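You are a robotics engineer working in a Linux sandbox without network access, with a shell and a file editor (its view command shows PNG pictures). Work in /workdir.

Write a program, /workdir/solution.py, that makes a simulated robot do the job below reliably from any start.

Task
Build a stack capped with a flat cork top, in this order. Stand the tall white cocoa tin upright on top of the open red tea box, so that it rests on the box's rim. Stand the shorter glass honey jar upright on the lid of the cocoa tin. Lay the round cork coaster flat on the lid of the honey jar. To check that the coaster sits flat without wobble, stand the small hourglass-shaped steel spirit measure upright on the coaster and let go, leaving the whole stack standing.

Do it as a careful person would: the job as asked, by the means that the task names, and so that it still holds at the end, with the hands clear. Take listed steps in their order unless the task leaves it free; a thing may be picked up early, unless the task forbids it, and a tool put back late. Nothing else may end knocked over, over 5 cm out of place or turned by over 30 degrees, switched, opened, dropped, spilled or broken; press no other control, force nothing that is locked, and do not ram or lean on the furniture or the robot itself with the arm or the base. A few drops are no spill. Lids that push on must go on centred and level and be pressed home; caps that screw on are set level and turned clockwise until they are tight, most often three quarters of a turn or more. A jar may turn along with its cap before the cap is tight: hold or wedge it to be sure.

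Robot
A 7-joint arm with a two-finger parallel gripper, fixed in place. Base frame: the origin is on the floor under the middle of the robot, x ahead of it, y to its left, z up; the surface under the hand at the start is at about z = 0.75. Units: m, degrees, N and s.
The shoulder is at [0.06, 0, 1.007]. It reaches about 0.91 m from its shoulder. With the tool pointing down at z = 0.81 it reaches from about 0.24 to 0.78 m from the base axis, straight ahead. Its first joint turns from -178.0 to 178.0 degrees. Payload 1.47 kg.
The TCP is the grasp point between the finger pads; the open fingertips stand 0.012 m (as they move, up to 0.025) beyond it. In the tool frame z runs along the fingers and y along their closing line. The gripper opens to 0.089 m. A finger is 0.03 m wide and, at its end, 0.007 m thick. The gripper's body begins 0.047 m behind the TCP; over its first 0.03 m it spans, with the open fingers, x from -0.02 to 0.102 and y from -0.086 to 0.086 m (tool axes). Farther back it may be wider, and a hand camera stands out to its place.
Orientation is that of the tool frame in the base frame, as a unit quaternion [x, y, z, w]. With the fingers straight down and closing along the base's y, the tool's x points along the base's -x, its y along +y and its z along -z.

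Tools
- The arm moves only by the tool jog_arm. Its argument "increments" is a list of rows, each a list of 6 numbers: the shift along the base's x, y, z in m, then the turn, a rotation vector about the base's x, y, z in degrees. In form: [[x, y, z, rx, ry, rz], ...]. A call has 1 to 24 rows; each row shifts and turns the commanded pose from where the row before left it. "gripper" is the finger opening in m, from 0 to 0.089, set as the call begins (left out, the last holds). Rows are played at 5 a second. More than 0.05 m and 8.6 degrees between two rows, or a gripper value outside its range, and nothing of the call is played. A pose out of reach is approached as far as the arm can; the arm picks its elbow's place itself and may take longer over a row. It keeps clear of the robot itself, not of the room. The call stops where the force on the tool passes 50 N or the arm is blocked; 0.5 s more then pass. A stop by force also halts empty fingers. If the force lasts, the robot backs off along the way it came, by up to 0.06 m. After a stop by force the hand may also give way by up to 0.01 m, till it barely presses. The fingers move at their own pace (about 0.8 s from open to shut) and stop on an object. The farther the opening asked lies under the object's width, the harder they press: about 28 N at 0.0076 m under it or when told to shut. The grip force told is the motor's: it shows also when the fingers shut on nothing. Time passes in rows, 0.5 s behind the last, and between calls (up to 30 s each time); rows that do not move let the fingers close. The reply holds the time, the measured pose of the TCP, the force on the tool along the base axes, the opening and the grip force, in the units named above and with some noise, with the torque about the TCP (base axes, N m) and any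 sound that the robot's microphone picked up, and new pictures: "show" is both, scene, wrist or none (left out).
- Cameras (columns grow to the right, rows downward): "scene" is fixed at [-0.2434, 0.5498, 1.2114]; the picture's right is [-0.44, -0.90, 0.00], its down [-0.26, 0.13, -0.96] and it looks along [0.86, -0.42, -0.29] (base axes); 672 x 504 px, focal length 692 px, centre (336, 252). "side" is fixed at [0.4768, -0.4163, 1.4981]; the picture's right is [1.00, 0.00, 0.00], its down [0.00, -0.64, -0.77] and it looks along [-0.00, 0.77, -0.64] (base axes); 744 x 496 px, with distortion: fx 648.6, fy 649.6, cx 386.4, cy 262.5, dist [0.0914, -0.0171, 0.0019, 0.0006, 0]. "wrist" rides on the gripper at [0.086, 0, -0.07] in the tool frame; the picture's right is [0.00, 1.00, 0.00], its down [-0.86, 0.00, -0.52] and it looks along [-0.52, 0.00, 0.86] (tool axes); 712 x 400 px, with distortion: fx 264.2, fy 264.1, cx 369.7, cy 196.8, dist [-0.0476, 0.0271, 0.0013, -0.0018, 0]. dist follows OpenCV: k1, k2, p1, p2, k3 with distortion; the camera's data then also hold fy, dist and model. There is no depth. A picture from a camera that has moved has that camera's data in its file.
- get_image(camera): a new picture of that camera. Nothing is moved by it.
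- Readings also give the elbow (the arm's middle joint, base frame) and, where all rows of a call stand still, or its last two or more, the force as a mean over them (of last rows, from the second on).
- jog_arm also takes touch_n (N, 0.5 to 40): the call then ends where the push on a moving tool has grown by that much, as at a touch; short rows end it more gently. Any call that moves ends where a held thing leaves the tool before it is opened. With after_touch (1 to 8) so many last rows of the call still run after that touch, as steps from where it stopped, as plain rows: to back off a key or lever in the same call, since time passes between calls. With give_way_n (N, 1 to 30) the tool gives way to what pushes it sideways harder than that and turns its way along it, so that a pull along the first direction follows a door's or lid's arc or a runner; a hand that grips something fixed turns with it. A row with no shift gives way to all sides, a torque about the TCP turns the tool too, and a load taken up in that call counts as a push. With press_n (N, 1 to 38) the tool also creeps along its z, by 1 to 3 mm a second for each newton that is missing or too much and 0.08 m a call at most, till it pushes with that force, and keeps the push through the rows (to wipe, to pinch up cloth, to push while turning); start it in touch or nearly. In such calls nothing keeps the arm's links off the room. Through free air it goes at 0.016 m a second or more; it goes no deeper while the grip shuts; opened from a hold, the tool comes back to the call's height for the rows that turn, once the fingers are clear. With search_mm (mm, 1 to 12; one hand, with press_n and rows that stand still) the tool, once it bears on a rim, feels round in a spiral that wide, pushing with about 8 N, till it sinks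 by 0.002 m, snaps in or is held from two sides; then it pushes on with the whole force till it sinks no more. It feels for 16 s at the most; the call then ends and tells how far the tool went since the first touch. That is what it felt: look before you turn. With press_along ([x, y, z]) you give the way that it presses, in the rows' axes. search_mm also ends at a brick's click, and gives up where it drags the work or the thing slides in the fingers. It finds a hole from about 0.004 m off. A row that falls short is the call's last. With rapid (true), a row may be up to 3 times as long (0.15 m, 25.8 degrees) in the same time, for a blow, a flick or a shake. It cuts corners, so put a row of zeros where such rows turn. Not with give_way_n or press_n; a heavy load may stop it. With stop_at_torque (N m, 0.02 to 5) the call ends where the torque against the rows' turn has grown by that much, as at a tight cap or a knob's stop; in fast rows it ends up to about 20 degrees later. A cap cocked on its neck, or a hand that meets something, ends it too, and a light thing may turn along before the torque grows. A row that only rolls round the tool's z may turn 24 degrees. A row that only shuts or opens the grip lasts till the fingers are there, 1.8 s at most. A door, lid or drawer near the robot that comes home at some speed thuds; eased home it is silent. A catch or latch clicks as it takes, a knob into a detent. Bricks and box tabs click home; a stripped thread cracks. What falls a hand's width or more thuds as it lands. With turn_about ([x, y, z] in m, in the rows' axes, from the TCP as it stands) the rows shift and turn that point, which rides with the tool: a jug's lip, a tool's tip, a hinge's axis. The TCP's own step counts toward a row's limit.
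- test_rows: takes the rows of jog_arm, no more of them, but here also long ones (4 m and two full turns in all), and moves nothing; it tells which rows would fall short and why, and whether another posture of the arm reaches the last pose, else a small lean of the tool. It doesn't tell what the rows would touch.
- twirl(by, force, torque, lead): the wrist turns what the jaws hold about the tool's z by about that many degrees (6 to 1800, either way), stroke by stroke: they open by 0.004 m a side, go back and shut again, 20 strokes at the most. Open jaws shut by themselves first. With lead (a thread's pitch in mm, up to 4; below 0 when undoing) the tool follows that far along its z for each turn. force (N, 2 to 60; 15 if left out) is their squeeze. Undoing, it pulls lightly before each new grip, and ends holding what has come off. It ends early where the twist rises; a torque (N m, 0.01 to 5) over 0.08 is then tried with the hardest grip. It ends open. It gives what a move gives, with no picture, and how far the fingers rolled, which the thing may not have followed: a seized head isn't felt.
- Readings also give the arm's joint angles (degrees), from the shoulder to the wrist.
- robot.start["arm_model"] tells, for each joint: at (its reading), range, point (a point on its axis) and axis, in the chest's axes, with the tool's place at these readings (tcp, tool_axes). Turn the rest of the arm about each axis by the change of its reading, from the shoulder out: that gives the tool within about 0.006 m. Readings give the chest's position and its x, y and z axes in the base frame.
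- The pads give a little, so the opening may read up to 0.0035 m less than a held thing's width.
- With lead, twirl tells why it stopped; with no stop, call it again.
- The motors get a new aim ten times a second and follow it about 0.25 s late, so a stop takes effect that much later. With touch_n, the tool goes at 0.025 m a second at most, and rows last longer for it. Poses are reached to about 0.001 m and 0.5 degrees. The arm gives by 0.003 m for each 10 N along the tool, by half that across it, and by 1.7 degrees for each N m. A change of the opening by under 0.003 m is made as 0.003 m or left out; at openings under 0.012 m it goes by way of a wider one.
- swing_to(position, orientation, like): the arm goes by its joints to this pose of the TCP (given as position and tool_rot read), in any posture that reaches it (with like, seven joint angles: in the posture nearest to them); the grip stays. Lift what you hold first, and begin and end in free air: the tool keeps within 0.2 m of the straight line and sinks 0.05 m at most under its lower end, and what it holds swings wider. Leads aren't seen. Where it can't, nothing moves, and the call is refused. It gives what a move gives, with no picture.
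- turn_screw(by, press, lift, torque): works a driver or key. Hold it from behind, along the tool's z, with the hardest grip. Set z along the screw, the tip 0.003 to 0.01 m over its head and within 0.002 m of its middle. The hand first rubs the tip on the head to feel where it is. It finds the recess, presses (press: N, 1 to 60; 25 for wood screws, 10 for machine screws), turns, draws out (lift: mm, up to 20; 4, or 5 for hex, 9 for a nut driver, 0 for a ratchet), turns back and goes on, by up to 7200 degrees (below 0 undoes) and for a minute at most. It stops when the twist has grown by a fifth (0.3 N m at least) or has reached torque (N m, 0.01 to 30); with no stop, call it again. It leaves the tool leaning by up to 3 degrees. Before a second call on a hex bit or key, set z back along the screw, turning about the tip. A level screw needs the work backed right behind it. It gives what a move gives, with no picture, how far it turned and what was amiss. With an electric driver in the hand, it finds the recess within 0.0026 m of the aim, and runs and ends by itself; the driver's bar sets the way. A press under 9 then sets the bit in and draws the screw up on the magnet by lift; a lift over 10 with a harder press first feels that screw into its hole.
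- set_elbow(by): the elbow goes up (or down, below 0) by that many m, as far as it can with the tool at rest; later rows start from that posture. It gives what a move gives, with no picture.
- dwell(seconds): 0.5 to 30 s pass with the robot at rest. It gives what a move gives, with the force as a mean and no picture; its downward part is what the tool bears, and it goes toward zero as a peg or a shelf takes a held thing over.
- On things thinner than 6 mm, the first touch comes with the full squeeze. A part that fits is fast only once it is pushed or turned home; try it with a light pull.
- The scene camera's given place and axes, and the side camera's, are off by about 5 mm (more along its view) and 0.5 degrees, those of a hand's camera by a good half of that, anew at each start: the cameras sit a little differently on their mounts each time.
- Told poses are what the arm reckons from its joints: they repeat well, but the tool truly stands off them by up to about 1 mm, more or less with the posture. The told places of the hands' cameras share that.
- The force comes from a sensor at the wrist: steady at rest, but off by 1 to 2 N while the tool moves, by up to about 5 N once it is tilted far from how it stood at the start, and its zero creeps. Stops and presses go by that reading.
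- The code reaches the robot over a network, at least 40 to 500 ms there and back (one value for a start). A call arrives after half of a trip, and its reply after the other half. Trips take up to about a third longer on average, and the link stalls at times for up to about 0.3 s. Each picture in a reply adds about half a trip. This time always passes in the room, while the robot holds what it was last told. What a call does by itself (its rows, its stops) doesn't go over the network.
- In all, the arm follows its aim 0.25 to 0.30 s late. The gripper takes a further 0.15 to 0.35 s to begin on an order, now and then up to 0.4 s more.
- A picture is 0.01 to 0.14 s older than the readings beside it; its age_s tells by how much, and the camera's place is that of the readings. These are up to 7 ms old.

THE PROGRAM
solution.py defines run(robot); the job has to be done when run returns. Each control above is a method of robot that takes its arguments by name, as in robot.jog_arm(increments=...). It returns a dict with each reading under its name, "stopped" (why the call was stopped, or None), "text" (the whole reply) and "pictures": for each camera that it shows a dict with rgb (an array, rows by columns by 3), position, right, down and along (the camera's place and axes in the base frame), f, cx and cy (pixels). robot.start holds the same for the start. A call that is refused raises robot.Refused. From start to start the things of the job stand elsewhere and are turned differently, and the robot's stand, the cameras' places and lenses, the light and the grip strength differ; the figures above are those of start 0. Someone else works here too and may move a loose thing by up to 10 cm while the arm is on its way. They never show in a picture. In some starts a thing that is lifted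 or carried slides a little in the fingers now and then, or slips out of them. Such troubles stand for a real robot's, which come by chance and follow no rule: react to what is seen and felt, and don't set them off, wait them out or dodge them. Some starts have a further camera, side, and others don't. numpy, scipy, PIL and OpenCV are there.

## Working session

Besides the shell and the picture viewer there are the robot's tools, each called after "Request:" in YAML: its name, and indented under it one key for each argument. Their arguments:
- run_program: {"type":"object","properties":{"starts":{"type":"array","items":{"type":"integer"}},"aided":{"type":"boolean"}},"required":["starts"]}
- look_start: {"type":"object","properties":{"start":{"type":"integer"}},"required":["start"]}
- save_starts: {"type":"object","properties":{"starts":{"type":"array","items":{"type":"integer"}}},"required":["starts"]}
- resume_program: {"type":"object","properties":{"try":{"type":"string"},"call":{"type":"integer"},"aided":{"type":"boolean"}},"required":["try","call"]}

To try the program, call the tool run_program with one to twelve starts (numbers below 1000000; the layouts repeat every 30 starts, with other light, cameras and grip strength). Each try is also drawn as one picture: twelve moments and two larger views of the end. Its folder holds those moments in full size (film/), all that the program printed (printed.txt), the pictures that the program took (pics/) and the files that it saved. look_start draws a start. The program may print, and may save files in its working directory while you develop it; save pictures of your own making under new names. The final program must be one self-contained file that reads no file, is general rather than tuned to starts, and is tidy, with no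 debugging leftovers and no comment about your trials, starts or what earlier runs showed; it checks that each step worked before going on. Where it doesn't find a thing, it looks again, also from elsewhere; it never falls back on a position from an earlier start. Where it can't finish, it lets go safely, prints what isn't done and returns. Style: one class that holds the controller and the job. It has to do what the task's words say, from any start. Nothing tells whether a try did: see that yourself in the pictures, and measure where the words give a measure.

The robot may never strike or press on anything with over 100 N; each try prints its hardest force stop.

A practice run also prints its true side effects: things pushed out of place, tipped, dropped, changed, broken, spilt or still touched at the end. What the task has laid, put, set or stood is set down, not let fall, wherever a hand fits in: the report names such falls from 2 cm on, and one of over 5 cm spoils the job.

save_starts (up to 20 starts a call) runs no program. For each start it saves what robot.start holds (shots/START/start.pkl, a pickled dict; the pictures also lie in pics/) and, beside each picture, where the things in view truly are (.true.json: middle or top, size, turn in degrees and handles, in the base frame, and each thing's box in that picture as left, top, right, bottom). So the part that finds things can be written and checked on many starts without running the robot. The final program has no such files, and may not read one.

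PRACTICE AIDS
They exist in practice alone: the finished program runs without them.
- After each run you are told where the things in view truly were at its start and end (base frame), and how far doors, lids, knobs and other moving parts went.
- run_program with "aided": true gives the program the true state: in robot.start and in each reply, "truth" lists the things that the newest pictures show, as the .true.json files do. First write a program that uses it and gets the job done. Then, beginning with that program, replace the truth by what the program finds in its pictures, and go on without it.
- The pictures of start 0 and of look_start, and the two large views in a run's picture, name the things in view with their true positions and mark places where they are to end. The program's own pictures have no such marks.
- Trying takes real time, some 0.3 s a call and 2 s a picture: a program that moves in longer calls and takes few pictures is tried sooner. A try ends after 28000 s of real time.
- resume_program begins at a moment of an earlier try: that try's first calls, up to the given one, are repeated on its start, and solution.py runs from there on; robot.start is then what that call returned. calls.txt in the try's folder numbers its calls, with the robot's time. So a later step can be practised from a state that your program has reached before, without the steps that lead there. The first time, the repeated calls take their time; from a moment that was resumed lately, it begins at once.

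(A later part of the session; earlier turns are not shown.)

```bash
cd /workdir && grep -v "^PEAKS\|^TRAVEL" runs/036_start70/dbg.txt | cut -c1-200 | sed -n '/#150/,/#200/p'
```

```text
  #150 jog_a 13 {'touch_n': 3} t 291.7 [0.5023, 0.2242, 1.0257] [  8 -10  18 124   6  48  -8] F [0.2, 0.4, -4.9] T [-0.04, 0.02, 0.0] o 0.0672 stopped in row 6: the force on the tool changed by as muc
TOUCH 0.006 [0.2, 0.4, -4.9]
  #151 jog_a 9 {'touch_n': 3} t 293.1 [0.5021, 0.2235, 1.0252] [  8 -10  17 124   6  48  -8] F [0.4, 0.4, -2.6] T [-0.04, 0.05, 0.0] o 0.0672 stopped in row 3: the force on the tool changed by as much
TOUCH 0.0055 [0.4, 0.4, -2.6]
  #152 jog_a 4 {'gripper': 0.089} t 295.2 [0.5021, 0.2235, 1.0252] [  8 -10  17 124   6  48  -8] F [0.1, 0.4, 0.3] T [-0.05, 0.04, -0.01] o 0.0888  
  #153 jog_a 8 {} t 297.6 [0.478, 0.209, 1.1116] [  8 -17  15 116   8  63 -10] F [-0.2, 0.4, -0.6] T [-0.03, -0.04, -0.02] o 0.0888  
  #154 jog_a 1 {'show': 'wrist'} t 298.5 [0.4781, 0.209, 1.111] [  8 -17  15 116   8  63 -10] F [-0.3, 0.4, -0.4] T [-0.03, -0.04, -0.03] o 0.0888  
SPOT honey jar [ 6.8  3.9 -0.  -0. ] 64 1.0 
NOTE honey jar [0.5095 0.2273 1.056  1.4381] t 298.5
PLAN coaster cost 3.77 3.76 0 57 0 [ 67.  44.   1.  89. -67.  66.  38.]
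  #155 jog_a 4 {'gripper': 0.036} t 302.0 [0.4781, 0.209, 1.111] [  8 -17  15 116   8  63 -10] F [-0.3, 0.4, -0.5] T [-0.03, -0.05, -0.02] o 0.0361  
  #156 swing 0 {} t 303.8 [0.503, 0.3353, 1.1233] [ 30   2  16  96 -24  68   6] F [0.6, 0.4, -1.7] T [-0.07, -0.02, -0.03] o 0.0361  
  #157 swing 0 {} t 305.4 [0.4308, 0.5077, 0.989] [ 69  30   4  86 -61  78  24] F [0.3, 0.9, -3.8] T [-0.23, -0.42, -0.09] o 0.0361  
  #158 jog_a 1 {'show': 'wrist'} t 306.3 [0.4305, 0.5073, 0.9887] [ 69  30   4  86 -61  78  24] F [0.3, 0.7, -3.9] T [-0.21, -0.41, -0.09] o 0.0361  
SPOT coaster [-0.2 -1.4 -0.   0. ] 64 1.0 
NOTE coaster [ 0.5175  0.4742  0.8168 -0.    ] t 306.3
 coaster 0.0014244677891736897
  #159 jog_a 23 {'touch_n': 4} t 313.5 [0.4309, 0.5059, 0.8484] [ 69  42   3  90 -65  71  37] F [-0.1, 0.8, -4.1] T [-0.23, -0.48, -0.09] o 0.0361  
  #160 jog_a 1 {'show': 'wrist'} t 314.4 [0.4309, 0.5059, 0.8485] [ 69  42   3  90 -65  71  37] F [0.0, 0.8, -4.0] T [-0.23, -0.47, -0.08] o 0.0361  
SPOT coaster [ 0.1 -0.3  0.   0. ] 56 1.0 
NOTE coaster [ 0.5176  0.4739  0.8169 -0.    ] t 314.4
 coaster 0.0003269883935343438
  #161 jog_a 2 {'touch_n': 4} t 315.7 [0.4297, 0.5062, 0.8494] [ 69  41   3  90 -66  70  38] F [0.1, 1.0, -3.8] T [-0.23, -0.42, -0.11] o 0.0361  
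  #162 jog_a 14 {'touch_n': 4} t 319.2 [0.4626, 0.4933, 0.8268] [ 66  44   1  89 -67  67  38] F [0.0, 0.9, -4.2] T [-0.25, -0.47, -0.09] o 0.0361  
  #163 jog_a 4 {'gripper': 0.0} t 321.4 [0.4629, 0.4936, 0.8295] [ 66  44   1  89 -67  67  38] F [-0.6, 0.4, -0.8] T [-0.32, -0.71, -0.09] o 0.0109  
  #164 jog_a 8 {} t 323.7 [0.4735, 0.4893, 0.8566] [ 65  41   1  90 -66  67  35] F [0.1, 0.9, -4.4] T [-0.25, -0.49, -0.1] o 0.0059  
  #165 jog_a 8 {} t 326.1 [0.4733, 0.4897, 0.9034] [ 79  51  -9  86 -83  88  46] F [-0.6, 0.8, -5.8] T [-0.28, -0.76, -0.06] o 0.0059  
  #166 jog_a 18 {} t 330.4 [0.4736, 0.4892, 1.1819] [ 80  28 -10  81 -86  90  19] F [-0.8, 0.4, -5.3] T [-0.25, -0.69, 0.0] o 0.0059  
  #167 jog_a 12 {} t 333.6 [0.453, 0.2477, 1.1814] [ 78 -18 -13 134 -96  88  27] F [-0.6, 0.8, -5.8] T [-0.28, -0.77, -0.06] o 0.0059  
  #168 jog_a 1 {'show': 'wrist'} t 334.7 [0.453, 0.248, 1.1815] [ 78 -18 -13 134 -96  88  27] F [-0.7, 0.9, -5.9] T [-0.28, -0.78, -0.07] o 0.0059  
SPOT honey jar [-0.3  0.4 -0.  -0. ] 64 0.86 
NOTE honey jar [0.5095 0.2273 1.056  1.4381] t 334.7
  #169 jog_a 2 {} t 335.9 [0.4536, 0.2465, 1.1825] [ 78 -18 -13 134 -96  88  27] F [-0.4, 0.6, -6.2] T [-0.3, -0.81, -0.04] o 0.0059  
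  #170 jog_a 5 {} t 337.7 [0.4527, 0.2468, 1.0898] [ 76 -10 -13 140 -96  87  41] F [-0.8, 0.3, -5.8] T [-0.28, -0.77, 0.02] o 0.0059  
  #171 jog_a 14 {'touch_n': 3} t 341.3 [0.4527, 0.2468, 1.0671] [ 76  -7 -12 141 -95  87  44] F [-0.4, 0.4, -5.5] T [-0.26, -0.72, -0.03] o 0.0059  
  #172 jog_a 13 {'touch_n': 3} t 343.6 [0.4529, 0.2472, 1.059] [ 76  -6 -12 142 -95  87  46] F [-0.5, 0.6, -4.4] T [-0.27, -0.77, -0.05] o 0.0059 stopped in row 8: the force on the tool changed by as 
TOUCH 0.0038 [-0.5, 0.6, -4.4]
  #173 jog_a 8 {'touch_n': 3} t 344.8 [0.4528, 0.2473, 1.059] [ 76  -6 -12 142 -95  87  46] F [-0.7, 0.5, -4.8] T [-0.28, -0.8, -0.02] o 0.0059 stopped in row 3: the force on the tool changed by as mu
TOUCH 0.0038 [-0.7, 0.5, -4.8]
  #174 jog_a 4 {'gripper': 0.018} t 346.7 [0.4528, 0.2473, 1.0591] [ 76  -6 -12 142 -95  87  46] F [-0.6, 0.6, -5.6] T [-0.28, -0.77, -0.03] o 0.0179  
  #175 jog_a 6 {} t 348.7 [0.401, 0.2665, 1.0587] [ 80  -6  -6 142 -88  93  46] F [-0.5, 0.6, -5.6] T [-0.28, -0.77, -0.04] o 0.0179  
  #176 jog_a 7 {} t 350.8 [0.4008, 0.2663, 1.1787] [ 78 -18  -4 135 -89  95  28] F [-0.8, 0.4, -5.4] T [-0.27, -0.74, -0.01] o 0.0179  
  #177 jog_a 1 {'show': 'wrist'} t 351.7 [0.401, 0.2663, 1.1778] [ 78 -18  -4 135 -89  95  28] F [-0.8, 0.5, -5.6] T [-0.27, -0.76, -0.02] o 0.0179  
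SPOT coaster [ 3.5 -1.5  0.   0. ] 64 0.92 
NOTE coaster [0.5131 0.2258 1.062  1.4381] t 351.7
PLAN spirit measure cost 2.84 2.73 0 62 0 [  68.   23.    9.  135. -106.   56.  153.]
  #178 jog_a 4 {'gripper': 0.089} t 355.3 [0.401, 0.2663, 1.1779] [ 78 -18  -4 135 -89  95  28] F [-0.8, 0.5, -5.5] T [-0.27, -0.75, -0.03] o 0.0888  
  #179 swing 0 {} t 358.5 [0.2528, 0.4193, 0.8828] [ 69   4  17 143 -90  58 142] F [-1.3, 1.3, -2.4] T [-0.01, -0.35, -0.19] o 0.0888  
  #180 jog_a 1 {'show': 'wrist'} t 359.4 [0.2533, 0.4192, 0.8831] [ 69   4  17 143 -89  58 142] F [-1.2, 1.2, -2.3] T [0.01, -0.35, -0.19] o 0.0888  
SPOT spirit measure [ 0.3 -1.5  0.   0. ] 64 0.97 
NOTE spirit measure [0.3176 0.435  0.838  0.    ] t 359.4
 spirit measure 0.001518619960745108
  #181 jog_a 9 {'touch_n': 4} t 362.6 [0.2534, 0.4183, 0.8337] [ 69  13  17 142 -95  60 150] F [-0.9, 0.8, -2.3] T [0.02, -0.34, -0.12] o 0.0888  
  #182 jog_a 1 {'show': 'wrist'} t 363.6 [0.2534, 0.4181, 0.8338] [ 69  13  17 142 -95  60 150] F [-1.0, 0.9, -2.2] T [0.01, -0.34, -0.14] o 0.0888  
SPOT spirit measure [-0.3 -0.2  0.   0. ] 64 1.0 
NOTE spirit measure [0.3173 0.4348 0.838  0.    ] t 363.6
 spirit measure 0.00030679494517524194
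  #183 jog_a 2 {'touch_n': 4} t 364.8 [0.2533, 0.4183, 0.833] [ 70  13  17 142 -95  60 150] F [-0.9, 0.9, -2.4] T [0.01, -0.36, -0.14] o 0.0888  
  #184 jog_a 24 {'touch_n': 4} t 370.6 [0.3169, 0.4338, 0.7979] [  65   23   12  135 -106   58  154] F [-1.1, 0.8, -2.5] T [0.04, -0.39, -0.14] o 0.0888  
  #185 jog_a 4 {'gripper': 0.033} t 373.1 [0.3169, 0.4338, 0.7977] [  65   23   12  135 -106   57  153] F [-1.3, 1.1, -2.5] T [0.01, -0.41, -0.2] o 0.0333  
  #186 jog_a 24 {} t 378.7 [0.3173, 0.434, 1.1704] [ 68 -16  13 134 -98  67 120] F [-1.9, 0.8, -3.6] T [0.13, -0.44, -0.2] o 0.0336  
  #187 jog_a 1 {'show': 'wrist'} t 379.6 [0.3172, 0.434, 1.1699] [ 68 -16  13 134 -98  67 120] F [-1.9, 0.8, -3.7] T [0.13, -0.46, -0.19] o 0.0336  
HANG [ 0.033  0.    -0.011] [ 1.   -0.   -0.07] 0.8
  #188 jog_a 14 {} t 383.5 [0.5174, 0.2231, 1.1698] [ 51 -10   2 129 -96  78 119] F [-0.3, 0.3, -6.3] T [-0.36, -0.78, -0.01] o 0.0336  
  #189 jog_a 1 {'show': 'wrist'} t 384.5 [0.5172, 0.2232, 1.1699] [ 51 -10   2 129 -96  78 119] F [-0.3, 0.3, -6.2] T [-0.36, -0.77, -0.01] o 0.0336  
SPOT coaster [0. 0. 0. 0.] 0 0.0 
  #190 jog_a 10 {} t 387.4 [0.3572, 0.1037, 1.1704] [ 60 -54   8 161 -84  88 107] F [-0.5, 0.4, -6.0] T [-0.33, -0.73, -0.01] o 0.0336  
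  #191 jog_a 1 {'show': 'wrist'} t 388.3 [0.3575, 0.1036, 1.1707] [ 60 -54   8 161 -84  88 107] F [-0.5, 0.5, -6.0] T [-0.34, -0.75, -0.03] o 0.0336  
SPOT coaster [ 0.7  0.   0.  -0. ] 64 0.97 
NOTE coaster [0.5131 0.2258 1.062  1.4381] t 388.3
  #192 jog_a 10 {} t 391.2 [0.5182, 0.2231, 1.1694] [ 51 -10   1 129 -96  79 119] F [-0.8, 0.2, -6.3] T [-0.38, -0.78, 0.02] o 0.0336  
  #193 jog_a 1 {'show': 'wrist'} t 392.2 [0.5178, 0.2231, 1.1695] [ 51 -10   1 129 -96  79 119] F [-0.7, 0.4, -6.2] T [-0.36, -0.77, 0.01] o 0.0336  
HANG [ 0.031  0.    -0.008] [ 1.   -0.   -0.07] 0.93
  #194 jog_a 2 {} t 393.6 [0.515, 0.2251, 1.1531] [ 51  -9   2 130 -96  79 122] F [-0.5, 0.3, -6.0] T [-0.34, -0.73, 0.01] o 0.0336  
  #195 jog_a 14 {'touch_n': 3} t 397.1 [0.5154, 0.2249, 1.1305] [ 51  -7   2 132 -96  80 125] F [-0.5, 0.5, -6.1] T [-0.35, -0.76, -0.02] o 0.0336  
  #196 jog_a 13 {'touch_n': 3} t 400.4 [0.5151, 0.2246, 1.1103] [ 50  -6   2 133 -97  80 128] F [-0.4, 0.5, -5.4] T [-0.33, -0.71, -0.03] o 0.0336  
  #197 jog_a 4 {'gripper': 0.089} t 402.8 [0.515, 0.2245, 1.1105] [ 50  -6   2 133 -97  80 127] F [-0.2, 0.6, -5.7] T [-0.36, -0.77, -0.05] o 0.0885  
  #198 jog_a 8 {} t 405.1 [0.4335, 0.2631, 1.1118] [ 57  -7  11 134 -87  91 127] F [-0.6, 0.7, -5.5] T [-0.34, -0.73, -0.04] o 0.0885  
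  #199 jog_a 5 {} t 406.8 [0.4337, 0.2628, 1.182] [ 61 -12   7 129 -87  91 117] F [-0.8, 0.4, -5.8] T [-0.36, -0.79, 0.0] o 0.0885  
  #200 jog_a 1 {'show': 'wrist'} t 407.8 [0.4336, 0.2628, 1.1816] [ 61 -12   7 129 -87  91 117] F [-0.7, 0.4, -5.8] T [-0.36, -0.77, -0.01] o 0.0885  
```

```bash
cd /workdir && echo "cocoa tin" > drop.on && cat drop.on
```

```text
cocoa tin
```

Request:
run_program:
  starts: [41,46,50,53,58,63]

```text
start 41: the program ran to its end; ended at 336 s after 156 calls; force stops 0; side effects: none; picture: runs/037_start41/film.png
truly, at the start (base frame, m): cocoa tin middle [0.571, 0.082, 0.813], turned 108.0 degrees; tea box middle [0.49, 0.319, 0.789], turned 118.0 degrees; honey jar middle [0.684, 0.36, 0.798], turned -116.0 degrees; lid middle [0.571, 0.082, 0.87], turned 108.0 degrees; coaster middle [0.551, 0.439, 0.815], turned -45.0 degrees; lid middle [0.684, 0.36, 0.842], turned -116.0 degrees; spirit measure middle [0.322, 0.373, 0.794], turned -18.0 degrees
truly, at the end (base frame, m): cocoa tin middle [0.491, 0.318, 0.891], turned 112.0 degrees; tea box middle [0.49, 0.319, 0.789], turned 118.0 degrees; honey jar middle [0.492, 0.316, 1.005], turned -108.0 degrees; lid middle [0.491, 0.318, 0.948], turned 112.0 degrees; coaster middle [0.5, 0.314, 1.059], turned -46.0 degrees; lid middle [0.492, 0.316, 1.049], turned -108.0 degrees; spirit measure middle [0.5, 0.316, 1.106], turned -1.0 degrees; dial middle [0.551, 0.439, 0.798], turned to 0.0 degrees (shut 0.0, open 355.0); kitchen timer middle [0.551, 0.439, 0.767], turned -45.0 degrees; mug middle [0.336, 0.612, 0.797], turned 155.0 degrees; opened yoghurt bottle middle [0.505, 0.647, 0.799], turned 125.0 degrees
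truly, parts that move: dial turns from 0 (shut) to 355 (open) degrees: 0 at the start, 0 to 0 on the way, 0 at the end; kitchen scale tare button slides from 0 (shut) to 2 (open) mm: -0 at the start, -0 to -0 on the way, -0 at the end
Setback: the cocoa tin slipped out of the fingers.

start 46: the program ran to its end; ended at 328 s after 156 calls; force stops 0; side effects: none; picture: runs/037_start46/film.png
truly, at the start (base frame, m): cocoa tin middle [0.42, 0.118, 0.813], turned 107.0 degrees; tea box middle [0.357, 0.311, 0.789], turned 157.0 degrees; honey jar middle [0.628, 0.47, 0.798], turned 147.0 degrees; lid middle [0.42, 0.118, 0.87], turned 107.0 degrees; coaster middle [0.375, 0.545, 0.815], turned -45.0 degrees; lid middle [0.628, 0.47, 0.842], turned 147.0 degrees; spirit measure middle [0.188, 0.375, 0.794], turned -156.0 degrees; dial middle [0.375, 0.545, 0.798], turned to 0.0 degrees (shut 0.0, open 355.0); kitchen timer middle [0.375, 0.545, 0.767], turned -45.0 degrees
truly, at the end (base frame, m): cocoa tin middle [0.357, 0.309, 0.891], turned 109.0 degrees; tea box middle [0.357, 0.311, 0.789], turned 157.0 degrees; honey jar middle [0.358, 0.31, 1.005], turned 147.0 degrees; lid middle [0.357, 0.309, 0.948], turned 109.0 degrees; coaster middle [0.358, 0.31, 1.059], turned -105.0 degrees; lid middle [0.358, 0.31, 1.049], turned 147.0 degrees; spirit measure middle [0.356, 0.309, 1.106], turned -127.0 degrees; dial middle [0.375, 0.545, 0.798], turned to 0.0 degrees (shut 0.0, open 355.0); kitchen timer middle [0.375, 0.545, 0.767], turned -45.0 degrees
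truly, parts that move: dial turns from 0 (shut) to 355 (open) degrees: 0 at the start, 0 to 0 on the way, 0 at the end; syrup pump slides from 0 (shut) to 13 (open) mm: -0 at the start, -0 to -0 on the way, -0 at the end; window handle turns from 0 (shut) to 90 (open) degrees: 0 at the start, 0 to 0 on the way, 0 at the end
Setback: the cocoa tin slipped out of the fingers.

start 50: the program ran to its end; ended at 372 s after 165 calls; force stops 0; side effects: none; picture: runs/037_start50/film.png
truly, at the start (base frame, m): cocoa tin middle [0.614, -0.025, 0.813], turned 23.0 degrees; tea box middle [0.501, 0.186, 0.789], turned -149.0 degrees; honey jar middle [0.611, 0.354, 0.798], turned -15.0 degrees; lid middle [0.614, -0.025, 0.87], turned 23.0 degrees; coaster middle [0.481, 0.438, 0.815], turned -45.0 degrees; lid middle [0.611, 0.354, 0.842], turned -15.0 degrees; spirit measure middle [0.162, 0.457, 0.794], turned -146.0 degrees; mug middle [0.265, 0.612, 0.797], turned 155.0 degrees
truly, at the end (base frame, m): cocoa tin middle [0.504, 0.184, 0.891], turned 63.0 degrees; tea box middle [0.501, 0.186, 0.789], turned -149.0 degrees; honey jar middle [0.504, 0.184, 1.005], turned -15.0 degrees; lid middle [0.504, 0.184, 0.948], turned 63.0 degrees; coaster middle [0.506, 0.184, 1.059], turned -104.0 degrees; lid middle [0.504, 0.184, 1.049], turned -15.0 degrees; spirit measure middle [0.504, 0.185, 1.106], turned 146.0 degrees
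truly, parts that move: dial turns from 0 (shut) to 355 (open) degrees: 0 at the start, 0 to 0 on the way, 0 at the end; syrup pump slides from 0 (shut) to 13 (open) mm: -0 at the start, -0 to -0 on the way, -0 at the end
Setback: the cocoa tin slipped out of the fingers.

start 53: the program ran to its end; ended at 310 s after 151 calls; force stops 0; side effects: none; picture: runs/037_start53/film.png
truly, at the start (base frame, m): cocoa tin middle [0.683, 0.123, 0.813], turned 69.0 degrees; tea box middle [0.457, 0.27, 0.789], turned 122.0 degrees; honey jar middle [0.563, 0.174, 0.798], turned -152.0 degrees; lid middle [0.683, 0.123, 0.87], turned 69.0 degrees; coaster middle [0.551, 0.509, 0.815], turned -45.0 degrees; lid middle [0.563, 0.174, 0.842], turned -152.0 degrees; spirit measure middle [0.352, 0.509, 0.794], turned -44.0 degrees
truly, at the end (base frame, m): cocoa tin middle [0.455, 0.27, 0.891], turned 109.0 degrees; tea box middle [0.457, 0.27, 0.789], turned 122.0 degrees; honey jar middle [0.456, 0.269, 1.005], turned -153.0 degrees; lid middle [0.455, 0.27, 0.948], turned 109.0 degrees; coaster middle [0.459, 0.268, 1.059], turned -25.0 degrees; lid middle [0.456, 0.269, 1.049], turned -153.0 degrees; spirit measure middle [0.457, 0.269, 1.106], turned -55.0 degrees
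truly, parts that move: dial turns from 0 (shut) to 355 (open) degrees: 0 at the start, 0 to 0 on the way, 0 at the end; syrup pump slides from 0 (shut) to 13 (open) mm: -0 at the start, -0 to -0 on the way, -0 at the end
Setback: the cocoa tin slipped out of the fingers.

start 58: the program ran to its end; ended at 826 s after 526 calls; force stops 0; side effects: cocoa tipped; cocoa was dropped, not set down; picture: runs/037_start58/film.png
truly, at the start (base frame, m): cocoa tin middle [0.452, 0.195, 0.813], turned 157.0 degrees; tea box middle [0.699, 0.451, 0.789], turned -46.0 degrees; honey jar middle [0.663, 0.17, 0.798], turned 121.0 degrees; lid middle [0.452, 0.195, 0.87], turned 157.0 degrees; coaster middle [0.551, 0.509, 0.815], turned -45.0 degrees; lid middle [0.663, 0.17, 0.842], turned 121.0 degrees; spirit measure middle [0.352, 0.248, 0.794], turned 150.0 degrees
truly, at the end (base frame, m): cocoa tin middle [0.23, 0.205, 0.04], turned 84.0 degrees; tea box middle [0.699, 0.451, 0.789], turned -46.0 degrees; honey jar middle [0.663, 0.17, 0.798], turned 121.0 degrees; lid middle [0.287, 0.199, 0.042], turned 84.0 degrees; coaster middle [0.551, 0.509, 0.815], turned -45.0 degrees; lid middle [0.663, 0.17, 0.842], turned 121.0 degrees; spirit measure middle [0.352, 0.247, 0.794], turned 150.0 degrees; mug middle [0.336, 0.682, 0.797], turned 155.0 degrees; tall glass middle [0.275, 0.771, 0.825], turned -45.0 degrees; paper straw middle [0.206, 0.815, 0.858], turned -39.0 degrees; opened yoghurt bottle middle [0.505, 0.718, 0.799], turned 125.0 degrees; paper straw middle [0.212, 0.827, 0.858], turned -5.0 degrees; paper straw middle [0.213, 0.837, 0.858], turned 8.0 degrees; round glass middle [0.41, 0.806, 0.796], turned -45.0 degrees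; paper straw middle [0.211, 0.846, 0.858], turned 19.0 degrees; lid middle [0.307, 0.944, 0.981], turned -33.0 degrees
truly, parts that move: dial turns from 0 (shut) to 355 (open) degrees: 0 at the start, 0 to 0 on the way, 0 at the end
Setback: the cocoa tin slipped out of the fingers. Setback: the cocoa tin cannot be found. Setback: the cocoa tin cannot be found. Setback: the cocoa tin cannot be found. Setback: the cocoa tin cannot be found. Setback: the cocoa tin cannot be found. Setback: the cocoa tin cannot be found. Setback: the cocoa tin cannot be found. Setback: the cocoa tin cannot be found. Setback: the cocoa tin cannot be found. Not done: stacking the cocoa tin, the honey jar, the coaster, the spirit measure.

start 63: the program ran to its end; ended at 344 s after 177 calls; force stops 0; side effects: none; picture: runs/037_start63/film.png
truly, at the start (base frame, m): cocoa tin middle [0.641, -0.069, 0.813], turned 83.0 degrees; tea box middle [0.327, 0.228, 0.789], turned 156.0 degrees; honey jar middle [0.549, 0.207, 0.798], turned -21.0 degrees; lid middle [0.641, -0.069, 0.87], turned 83.0 degrees; coaster middle [0.481, 0.439, 0.815], turned -45.0 degrees; lid middle [0.549, 0.207, 0.842], turned -21.0 degrees; spirit measure middle [0.319, 0.424, 0.794], turned -31.0 degrees
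truly, at the end (base frame, m): cocoa tin middle [0.325, 0.227, 0.891], turned 82.0 degrees; tea box middle [0.327, 0.228, 0.789], turned 156.0 degrees; honey jar middle [0.325, 0.226, 1.005], turned -15.0 degrees; lid middle [0.325, 0.227, 0.948], turned 82.0 degrees; coaster middle [0.327, 0.225, 1.059], turned -45.0 degrees; lid middle [0.325, 0.226, 1.049], turned -15.0 degrees; spirit measure middle [0.325, 0.226, 1.106], turned -70.0 degrees
truly, parts that move: dial turns from 0 (shut) to 355 (open) degrees: 0 at the start, 0 to 0 on the way, 0 at the end; syrup pump slides from 0 (shut) to 13 (open) mm: -0 at the start, -0 to -0 on the way, -0 at the end
Setback: the cocoa tin slipped out of the fingers. Setback: the honey jar shifted in the fingers.
```

```bash
cd /workdir && rm drop.on && ls drop.on 2>&1
```

```text
ls: cannot access 'drop.on': No such file or directory
```

Request:
run_program:
  starts: [74,75,76,77,78,79,80,81,82,83,84,85]

```text
start 74: the program ran to its end; ended at 280 s after 112 calls; force stops 0; side effects: none; picture: runs/038_start74/film.png
truly, at the start (base frame, m): cocoa tin middle [0.477, 0.255, 0.813], turned 169.0 degrees; tea box middle [0.403, 0.387, 0.789], turned 8.0 degrees; honey jar middle [0.682, 0.511, 0.798], turned -150.0 degrees; lid middle [0.477, 0.255, 0.87], turned 169.0 degrees; coaster middle [0.481, 0.509, 0.815], turned -45.0 degrees; lid middle [0.682, 0.511, 0.842], turned -150.0 degrees; spirit measure middle [0.225, 0.335, 0.794], turned -60.0 degrees; dial middle [0.481, 0.509, 0.798], turned to 0.0 degrees (shut 0.0, open 355.0); kitchen timer middle [0.481, 0.509, 0.767], turned -45.0 degrees; mug middle [0.265, 0.682, 0.797], turned 155.0 degrees
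truly, at the end (base frame, m): cocoa tin middle [0.402, 0.39, 0.891], turned 169.0 degrees; tea box middle [0.403, 0.387, 0.789], turned 8.0 degrees; honey jar middle [0.402, 0.391, 1.005], turned 170.0 degrees; lid middle [0.402, 0.39, 0.948], turned 169.0 degrees; coaster middle [0.4, 0.393, 1.059], turned -45.0 degrees; lid middle [0.402, 0.391, 1.049], turned 170.0 degrees; spirit measure middle [0.397, 0.396, 1.106], turned -60.0 degrees; dial middle [0.481, 0.509, 0.798], turned to 0.0 degrees (shut 0.0, open 355.0); kitchen timer middle [0.481, 0.509, 0.767], turned -45.0 degrees; mug middle [0.265, 0.682, 0.797], turned 155.0 degrees
truly, parts that move: dial turns from 0 (shut) to 355 (open) degrees: 0 at the start, 0 to 0 on the way, 0 at the end; syrup pump slides from 0 (shut) to 13 (open) mm: -0 at the start, -0 to -0 on the way, -0 at the end

start 75: the program ran to its end; ended at 240 s after 110 calls; force stops 0; side effects: none; picture: runs/038_start75/film.png
truly, at the start (base frame, m): cocoa tin middle [0.446, 0.1, 0.813], turned 39.0 degrees; tea box middle [0.541, 0.257, 0.789], turned -121.0 degrees; honey jar middle [0.663, 0.318, 0.798], turned 37.0 degrees; lid middle [0.446, 0.1, 0.87], turned 39.0 degrees; coaster middle [0.551, 0.439, 0.815], turned -45.0 degrees; lid middle [0.663, 0.318, 0.842], turned 37.0 degrees; spirit measure middle [0.387, 0.295, 0.794], turned -80.0 degrees
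truly, at the end (base frame, m): cocoa tin middle [0.541, 0.258, 0.891], turned 39.0 degrees; tea box middle [0.541, 0.257, 0.789], turned -121.0 degrees; honey jar middle [0.542, 0.259, 1.005], turned 37.0 degrees; lid middle [0.541, 0.258, 0.948], turned 39.0 degrees; coaster middle [0.543, 0.258, 1.059], turned -65.0 degrees; lid middle [0.542, 0.259, 1.049], turned 37.0 degrees; spirit measure middle [0.539, 0.26, 1.106], turned -80.0 degrees; dial middle [0.551, 0.439, 0.798], turned to 0.0 degrees (shut 0.0, open 355.0); kitchen timer middle [0.551, 0.439, 0.767], turned -45.0 degrees
truly, parts that move: dial turns from 0 (shut) to 355 (open) degrees: 0 at the start, 0 to 0 on the way, 0 at the end; syrup pump slides from 0 (shut) to 13 (open) mm: -0 at the start, -0 to -0 on the way, -0 at the end; kitchen scale tare button slides from 0 (shut) to 2 (open) mm: -0 at the start, -0 to -0 on the way, -0 at the end

start 76: the program ran to its end; ended at 287 s after 115 calls; force stops 0; side effects: none; picture: runs/038_start76/film.png
truly, at the start (base frame, m): cocoa tin middle [0.42, 0.118, 0.813], turned 107.0 degrees; tea box middle [0.357, 0.311, 0.789], turned 157.0 degrees; honey jar middle [0.628, 0.47, 0.798], turned 147.0 degrees; lid middle [0.42, 0.118, 0.87], turned 107.0 degrees; coaster middle [0.375, 0.545, 0.815], turned -45.0 degrees; lid middle [0.628, 0.47, 0.842], turned 147.0 degrees; spirit measure middle [0.188, 0.375, 0.794], turned -156.0 degrees; dial middle [0.375, 0.545, 0.798], turned to 0.0 degrees (shut 0.0, open 355.0)
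truly, at the end (base frame, m): cocoa tin middle [0.357, 0.309, 0.891], turned 107.0 degrees; tea box middle [0.357, 0.311, 0.789], turned 157.0 degrees; honey jar middle [0.359, 0.31, 1.005], turned 147.0 degrees; lid middle [0.357, 0.309, 0.948], turned 107.0 degrees; coaster middle [0.361, 0.309, 1.059], turned -105.0 degrees; lid middle [0.359, 0.31, 1.049], turned 147.0 degrees; spirit measure middle [0.361, 0.313, 1.106], turned -161.0 degrees; dial middle [0.374, 0.545, 0.798], turned to 0.0 degrees (shut 0.0, open 355.0); kitchen timer middle [0.374, 0.545, 0.767], turned -45.0 degrees
truly, parts that move: dial turns from 0 (shut) to 355 (open) degrees: 0 at the start, 0 to 0 on the way, 0 at the end; syrup pump slides from 0 (shut) to 13 (open) mm: -0 at the start, -0 to -0 on the way, -0 at the end; window handle turns from 0 (shut) to 90 (open) degrees: 0 at the start, 0 to 0 on the way, 0 at the end

start 77: the program ran to its end; ended at 260 s after 121 calls; force stops 0; side effects: none; picture: runs/038_start77/film.png
truly, at the start (base frame, m): cocoa tin middle [0.379, 0.167, 0.813], turned 54.0 degrees; tea box middle [0.514, 0.205, 0.789], turned 112.0 degrees; honey jar middle [0.655, 0.429, 0.798], turned 32.0 degrees; lid middle [0.379, 0.167, 0.87], turned 54.0 degrees; coaster middle [0.445, 0.474, 0.815], turned -45.0 degrees; lid middle [0.655, 0.429, 0.842], turned 32.0 degrees; spirit measure middle [0.287, 0.378, 0.794], turned -87.0 degrees
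truly, at the end (base frame, m): cocoa tin middle [0.516, 0.205, 0.891], turned 53.0 degrees; tea box middle [0.514, 0.205, 0.789], turned 112.0 degrees; honey jar middle [0.515, 0.204, 1.005], turned 32.0 degrees; lid middle [0.516, 0.205, 0.948], turned 53.0 degrees; coaster middle [0.514, 0.208, 1.059], turned -5.0 degrees; lid middle [0.515, 0.204, 1.049], turned 32.0 degrees; spirit measure middle [0.515, 0.208, 1.106], turned -89.0 degrees; dial middle [0.445, 0.474, 0.798], turned to 0.0 degrees (shut 0.0, open 355.0)
truly, parts that move: window handle turns from 0 (shut) to 90 (open) degrees: 0 at the start, 0 to 0 on the way, 0 at the end; dial turns from 0 (shut) to 355 (open) degrees: 0 at the start, 0 to 0 on the way, 0 at the end; syrup pump slides from 0 (shut) to 13 (open) mm: -0 at the start, -0 to -0 on the way, -0 at the end

start 78: the program ran to its end; ended at 269 s after 112 calls; force stops 0; side effects: none; picture: runs/038_start78/film.png
truly, at the start (base frame, m): cocoa tin middle [0.443, 0.061, 0.813], turned 107.0 degrees; tea box middle [0.283, 0.253, 0.789], turned -38.0 degrees; honey jar middle [0.556, 0.123, 0.798], turned 90.0 degrees; lid middle [0.443, 0.061, 0.87], turned 107.0 degrees; coaster middle [0.516, 0.403, 0.815], turned -45.0 degrees; lid middle [0.556, 0.123, 0.842], turned 90.0 degrees; spirit measure middle [0.232, 0.456, 0.794], turned 179.0 degrees
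truly, at the end (base frame, m): cocoa tin middle [0.283, 0.256, 0.891], turned 107.0 degrees; tea box middle [0.283, 0.253, 0.789], turned -38.0 degrees; honey jar middle [0.284, 0.256, 1.005], turned 90.0 degrees; lid middle [0.283, 0.256, 0.948], turned 107.0 degrees; coaster middle [0.284, 0.256, 1.059], turned -45.0 degrees; lid middle [0.284, 0.256, 1.049], turned 90.0 degrees; spirit measure middle [0.287, 0.258, 1.106], turned 121.0 degrees; mug middle [0.3, 0.576, 0.797], turned 155.0 degrees
truly, parts that move: dial turns from 0 (shut) to 355 (open) degrees: 0 at the start, 0 to 0 on the way, 0 at the end; syrup pump slides from 0 (shut) to 13 (open) mm: -0 at the start, -0 to -0 on the way, -0 at the end

start 79: the program ran to its end; ended at 243 s after 118 calls; force stops 0; side effects: none; picture: runs/038_start79/film.png
truly, at the start (base frame, m): cocoa tin middle [0.59, 0.085, 0.813], turned -152.0 degrees; tea box middle [0.408, 0.108, 0.789], turned -156.0 degrees; honey jar middle [0.581, 0.253, 0.798], turned -176.0 degrees; lid middle [0.59, 0.085, 0.87], turned -152.0 degrees; coaster middle [0.445, 0.474, 0.815], turned -45.0 degrees; lid middle [0.581, 0.253, 0.842], turned -176.0 degrees; spirit measure middle [0.103, 0.397, 0.794], turned -34.0 degrees
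truly, at the end (base frame, m): cocoa tin middle [0.408, 0.108, 0.891], turned -153.0 degrees; tea box middle [0.408, 0.108, 0.789], turned -156.0 degrees; honey jar middle [0.408, 0.108, 1.005], turned -176.0 degrees; lid middle [0.408, 0.108, 0.948], turned -153.0 degrees; coaster middle [0.409, 0.105, 1.059], turned -105.0 degrees; lid middle [0.408, 0.108, 1.049], turned -176.0 degrees; spirit measure middle [0.408, 0.102, 1.106], turned -53.0 degrees
truly, parts that move: dial turns from 0 (shut) to 355 (open) degrees: 0 at the start, 0 to 0 on the way, 0 at the end

start 80: the program ran to its end; ended at 264 s after 121 calls; force stops 0; side effects: none; picture: runs/038_start80/film.png
truly, at the start (base frame, m): cocoa tin middle [0.614, -0.025, 0.813], turned 23.0 degrees; tea box middle [0.501, 0.186, 0.789], turned -149.0 degrees; honey jar middle [0.611, 0.354, 0.798], turned -15.0 degrees; lid middle [0.614, -0.025, 0.87], turned 23.0 degrees; coaster middle [0.481, 0.439, 0.815], turned -45.0 degrees; lid middle [0.611, 0.354, 0.842], turned -15.0 degrees; spirit measure middle [0.162, 0.458, 0.794], turned -146.0 degrees
truly, at the end (base frame, m): cocoa tin middle [0.502, 0.188, 0.891], turned 23.0 degrees; tea box middle [0.501, 0.186, 0.789], turned -149.0 degrees; honey jar middle [0.503, 0.188, 1.005], turned -15.0 degrees; lid middle [0.502, 0.188, 0.948], turned 23.0 degrees; coaster middle [0.505, 0.189, 1.059], turned -105.0 degrees; lid middle [0.503, 0.188, 1.049], turned -15.0 degrees; spirit measure middle [0.506, 0.186, 1.106], turned 142.0 degrees
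truly, parts that move: dial turns from 0 (shut) to 355 (open) degrees: 0 at the start, 0 to 0 on the way, 0 at the end; syrup pump slides from 0 (shut) to 13 (open) mm: -0 at the start, -0 to -0 on the way, -0 at the end

start 81: the program ran to its end; ended at 311 s after 153 calls; force stops 0; side effects: none; picture: runs/038_start81/film.png
truly, at the start (base frame, m): cocoa tin middle [0.603, 0.033, 0.813], turned 24.0 degrees; tea box middle [0.34, 0.203, 0.789], turned 9.0 degrees; honey jar middle [0.527, 0.304, 0.798], turned -66.0 degrees; lid middle [0.603, 0.033, 0.87], turned 24.0 degrees; coaster middle [0.481, 0.439, 0.815], turned -45.0 degrees; lid middle [0.527, 0.304, 0.842], turned -66.0 degrees; spirit measure middle [0.181, 0.376, 0.794], turned -46.0 degrees; dial middle [0.481, 0.439, 0.798], turned to 0.0 degrees (shut 0.0, open 355.0); kitchen timer middle [0.481, 0.439, 0.767], turned -45.0 degrees
truly, at the end (base frame, m): cocoa tin middle [0.339, 0.205, 0.891], turned 24.0 degrees; tea box middle [0.34, 0.203, 0.789], turned 9.0 degrees; honey jar middle [0.341, 0.204, 1.005], turned -66.0 degrees; lid middle [0.339, 0.205, 0.948], turned 24.0 degrees; coaster middle [0.344, 0.204, 1.059], turned -45.0 degrees; lid middle [0.341, 0.204, 1.049], turned -66.0 degrees; spirit measure middle [0.343, 0.204, 1.106], turned -93.0 degrees
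truly, parts that move: dial turns from 0 (shut) to 355 (open) degrees: 0 at the start, 0 to 0 on the way, 0 at the end; syrup pump slides from 0 (shut) to 13 (open) mm: -0 at the start, -0 to -0 on the way, -0 at the end
Setback: the honey jar slipped out of the fingers.

start 82: the program ran to its end; ended at 256 s after 117 calls; force stops 0; side effects: none; picture: runs/038_start82/film.png
truly, at the start (base frame, m): cocoa tin middle [0.629, -0.028, 0.813], turned -55.0 degrees; tea box middle [0.484, 0.249, 0.789], turned -175.0 degrees; honey jar middle [0.663, 0.245, 0.798], turned -53.0 degrees; lid middle [0.629, -0.028, 0.87], turned -55.0 degrees; coaster middle [0.551, 0.439, 0.815], turned -45.0 degrees; lid middle [0.663, 0.245, 0.842], turned -53.0 degrees; spirit measure middle [0.465, 0.501, 0.794], turned -145.0 degrees
truly, at the end (base frame, m): cocoa tin middle [0.485, 0.249, 0.891], turned -56.0 degrees; tea box middle [0.484, 0.249, 0.789], turned -175.0 degrees; honey jar middle [0.486, 0.249, 1.005], turned -53.0 degrees; lid middle [0.485, 0.249, 0.948], turned -56.0 degrees; coaster middle [0.484, 0.251, 1.059], turned -105.0 degrees; lid middle [0.486, 0.249, 1.049], turned -53.0 degrees; spirit measure middle [0.486, 0.252, 1.106], turned -136.0 degrees
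truly, parts that move: dial turns from 0 (shut) to 355 (open) degrees: 0 at the start, 0 to 0 on the way, 0 at the end; syrup pump slides from 0 (shut) to 13 (open) mm: -0 at the start, -0 to -0 on the way, -0 at the end

start 83: the program ran to its end; ended at 238 s after 112 calls; force stops 0; side effects: none; picture: runs/038_start83/film.png
truly, at the start (base frame, m): cocoa tin middle [0.683, 0.123, 0.813], turned 69.0 degrees; tea box middle [0.457, 0.27, 0.789], turned 122.0 degrees; honey jar middle [0.563, 0.174, 0.798], turned -152.0 degrees; lid middle [0.683, 0.123, 0.87], turned 69.0 degrees; coaster middle [0.551, 0.509, 0.815], turned -45.0 degrees; lid middle [0.563, 0.174, 0.842], turned -152.0 degrees; spirit measure middle [0.352, 0.509, 0.794], turned -44.0 degrees; dial middle [0.551, 0.509, 0.798], turned to 0.0 degrees (shut 0.0, open 355.0); kitchen timer middle [0.551, 0.509, 0.767], turned -45.0 degrees
truly, at the end (base frame, m): cocoa tin middle [0.457, 0.27, 0.891], turned 69.0 degrees; tea box middle [0.457, 0.27, 0.789], turned 122.0 degrees; honey jar middle [0.457, 0.27, 1.005], turned -157.0 degrees; lid middle [0.457, 0.27, 0.948], turned 69.0 degrees; coaster middle [0.46, 0.268, 1.059], turned -45.0 degrees; lid middle [0.457, 0.27, 1.049], turned -157.0 degrees; spirit measure middle [0.456, 0.27, 1.106], turned -55.0 degrees
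truly, parts that move: dial turns from 0 (shut) to 355 (open) degrees: 0 at the start, 0 to 0 on the way, 0 at the end

start 84: the program ran to its end; ended at 238 s after 112 calls; force stops 0; side effects: none; picture: runs/038_start84/film.png
truly, at the start (base frame, m): cocoa tin middle [0.764, -0.047, 0.813], turned 55.0 degrees; tea box middle [0.551, 0.265, 0.789], turned -55.0 degrees; honey jar middle [0.69, 0.318, 0.798], turned -38.0 degrees; lid middle [0.764, -0.047, 0.87], turned 55.0 degrees; coaster middle [0.516, 0.474, 0.815], turned -45.0 degrees; lid middle [0.69, 0.318, 0.842], turned -38.0 degrees; spirit measure middle [0.352, 0.192, 0.794], turned -55.0 degrees
truly, at the end (base frame, m): cocoa tin middle [0.551, 0.268, 0.891], turned 55.0 degrees; tea box middle [0.551, 0.265, 0.789], turned -55.0 degrees; honey jar middle [0.551, 0.269, 1.005], turned -38.0 degrees; lid middle [0.551, 0.268, 0.948], turned 55.0 degrees; coaster middle [0.551, 0.269, 1.059], turned -65.0 degrees; lid middle [0.551, 0.269, 1.049], turned -38.0 degrees; spirit measure middle [0.548, 0.274, 1.106], turned -45.0 degrees; dial middle [0.516, 0.474, 0.798], turned to 0.0 degrees (shut 0.0, open 355.0); kitchen timer middle [0.516, 0.474, 0.767], turned -45.0 degrees
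truly, parts that move: dial turns from 0 (shut) to 355 (open) degrees: 0 at the start, 0 to 0 on the way, 0 at the end

start 85: the program ran to its end; ended at 930 s after 481 calls; force stops 0; side effects: mat tipped; cocoa tipped; honey tipped; mat on the floor; honey is still touched; picture: runs/038_start85/film.png
truly, at the start (base frame, m): cocoa tin middle [0.325, 0.076, 0.813], turned 48.0 degrees; tea box middle [0.321, 0.386, 0.789], turned -119.0 degrees; honey jar middle [0.764, 0.213, 0.798], turned -54.0 degrees; lid middle [0.325, 0.076, 0.87], turned 48.0 degrees; coaster middle [0.55, 0.52, 0.815], turned -90.0 degrees; lid middle [0.764, 0.213, 0.842], turned -54.0 degrees; spirit measure middle [0.411, 0.521, 0.794], turned -51.0 degrees; dial middle [0.55, 0.52, 0.798], turned to 0.0 degrees (shut 0.0, open 355.0)
truly, at the end (base frame, m): cocoa tin middle [0.319, 0.364, 0.863], turned 32.0 degrees; tea box middle [0.321, 0.386, 0.789], turned -118.0 degrees; honey jar middle [0.073, 0.109, 0.774], turned -80.0 degrees; lid middle [0.301, 0.311, 0.872], turned 32.0 degrees; coaster middle [0.897, 1.091, 0.003], turned 157.0 degrees; lid middle [0.117, 0.116, 0.773], turned -80.0 degrees; spirit measure middle [0.411, 0.521, 0.794], turned -51.0 degrees; dial middle [0.55, 0.52, 0.798], turned to 0.1 degrees (shut 0.0, open 355.0); kitchen timer middle [0.55, 0.52, 0.767], turned -90.0 degrees; green ice cream ball middle [0.581, 0.162, 0.779], turned -50.0 degrees; blue ice cream ball middle [0.563, 0.13, 0.779], turned -10.0 degrees; bar spoon middle [0.475, 0.04, 0.754], turned 88.0 degrees; blue ice cream ball middle [0.58, 0.142, 0.767], turned 110.0 degrees; green ice cream ball middle [0.618, 0.162, 0.779], turned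 -90.0 degrees; small bowl middle [0.6, 0.13, 0.773], turned -90.0 degrees; green ice cream ball middle [0.6, 0.13, 0.767], turned -90.0 degrees
truly, parts that move: dial turns from 0 (shut) to 355 (open) degrees: 0 at the start, 0 to 0.1 on the way, 0.1 at the end
Setback: the arm was stopped (stopped in row 15: the force on the tool changed by as much  Setback: the coaster did not stay on the stack. Setback: the cocoa tin cannot be found. Setback: the tea box cannot be found. Setback: the cocoa tin cannot be found. MOVED fallen cocoa tin 0.0100498756211209 MOVED fallen cocoa tin 0.025612496949731417 MOVED fallen cocoa tin 0.03225523213371749 MOVED fallen cocoa tin 0.014455448799674146 MOVED fallen cocoa tin 0.018604300578092165 MOVED fallen cocoa tin 0.028347133893923068 Setback: the hand did not get to the cocoa tin. MOVED fallen cocoa tin 0.026600751869073118 MOVED fallen cocoa tin 0.015880806024884245 MOVED fallen cocoa tin 0.008692525524840304 MOVED fallen cocoa tin 0.005188448708429139 Setback: the arm was stopped (stopped in row 3: the force on the tool changed by as much a MOVED fallen cocoa tin 0.017000000000000015 MOVED fallen cocoa tin 0.005824087911424406 Setback: the arm was stopped (stopped in row 4: the force on the tool changed by as much a MOVED fallen cocoa tin 0.05026688770950513 MOVED fallen cocoa tin 0.010373041983911964 MOVED fallen cocoa tin 0.011443775600735995 MOVED fallen cocoa tin 0.06383760647142087 MOVED fallen cocoa tin 0.061392181912683315 MOVED fallen cocoa tin 0.021844907873461033 Setback: the hand did not get to the cocoa tin. MOVED fallen cocoa tin 0.023090257685872643 MOVED fallen cocoa tin 0.02924790590794494 MOVED fallen cocoa tin 0.01933287355775132 MOVED fallen cocoa tin 0.008236504112789589 Setback: the arm was stopped (stopped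 in row 9: the force on the tool changed by as much a Not done: stacking the cocoa tin, the honey jar, the coaster, the spirit measure.
```

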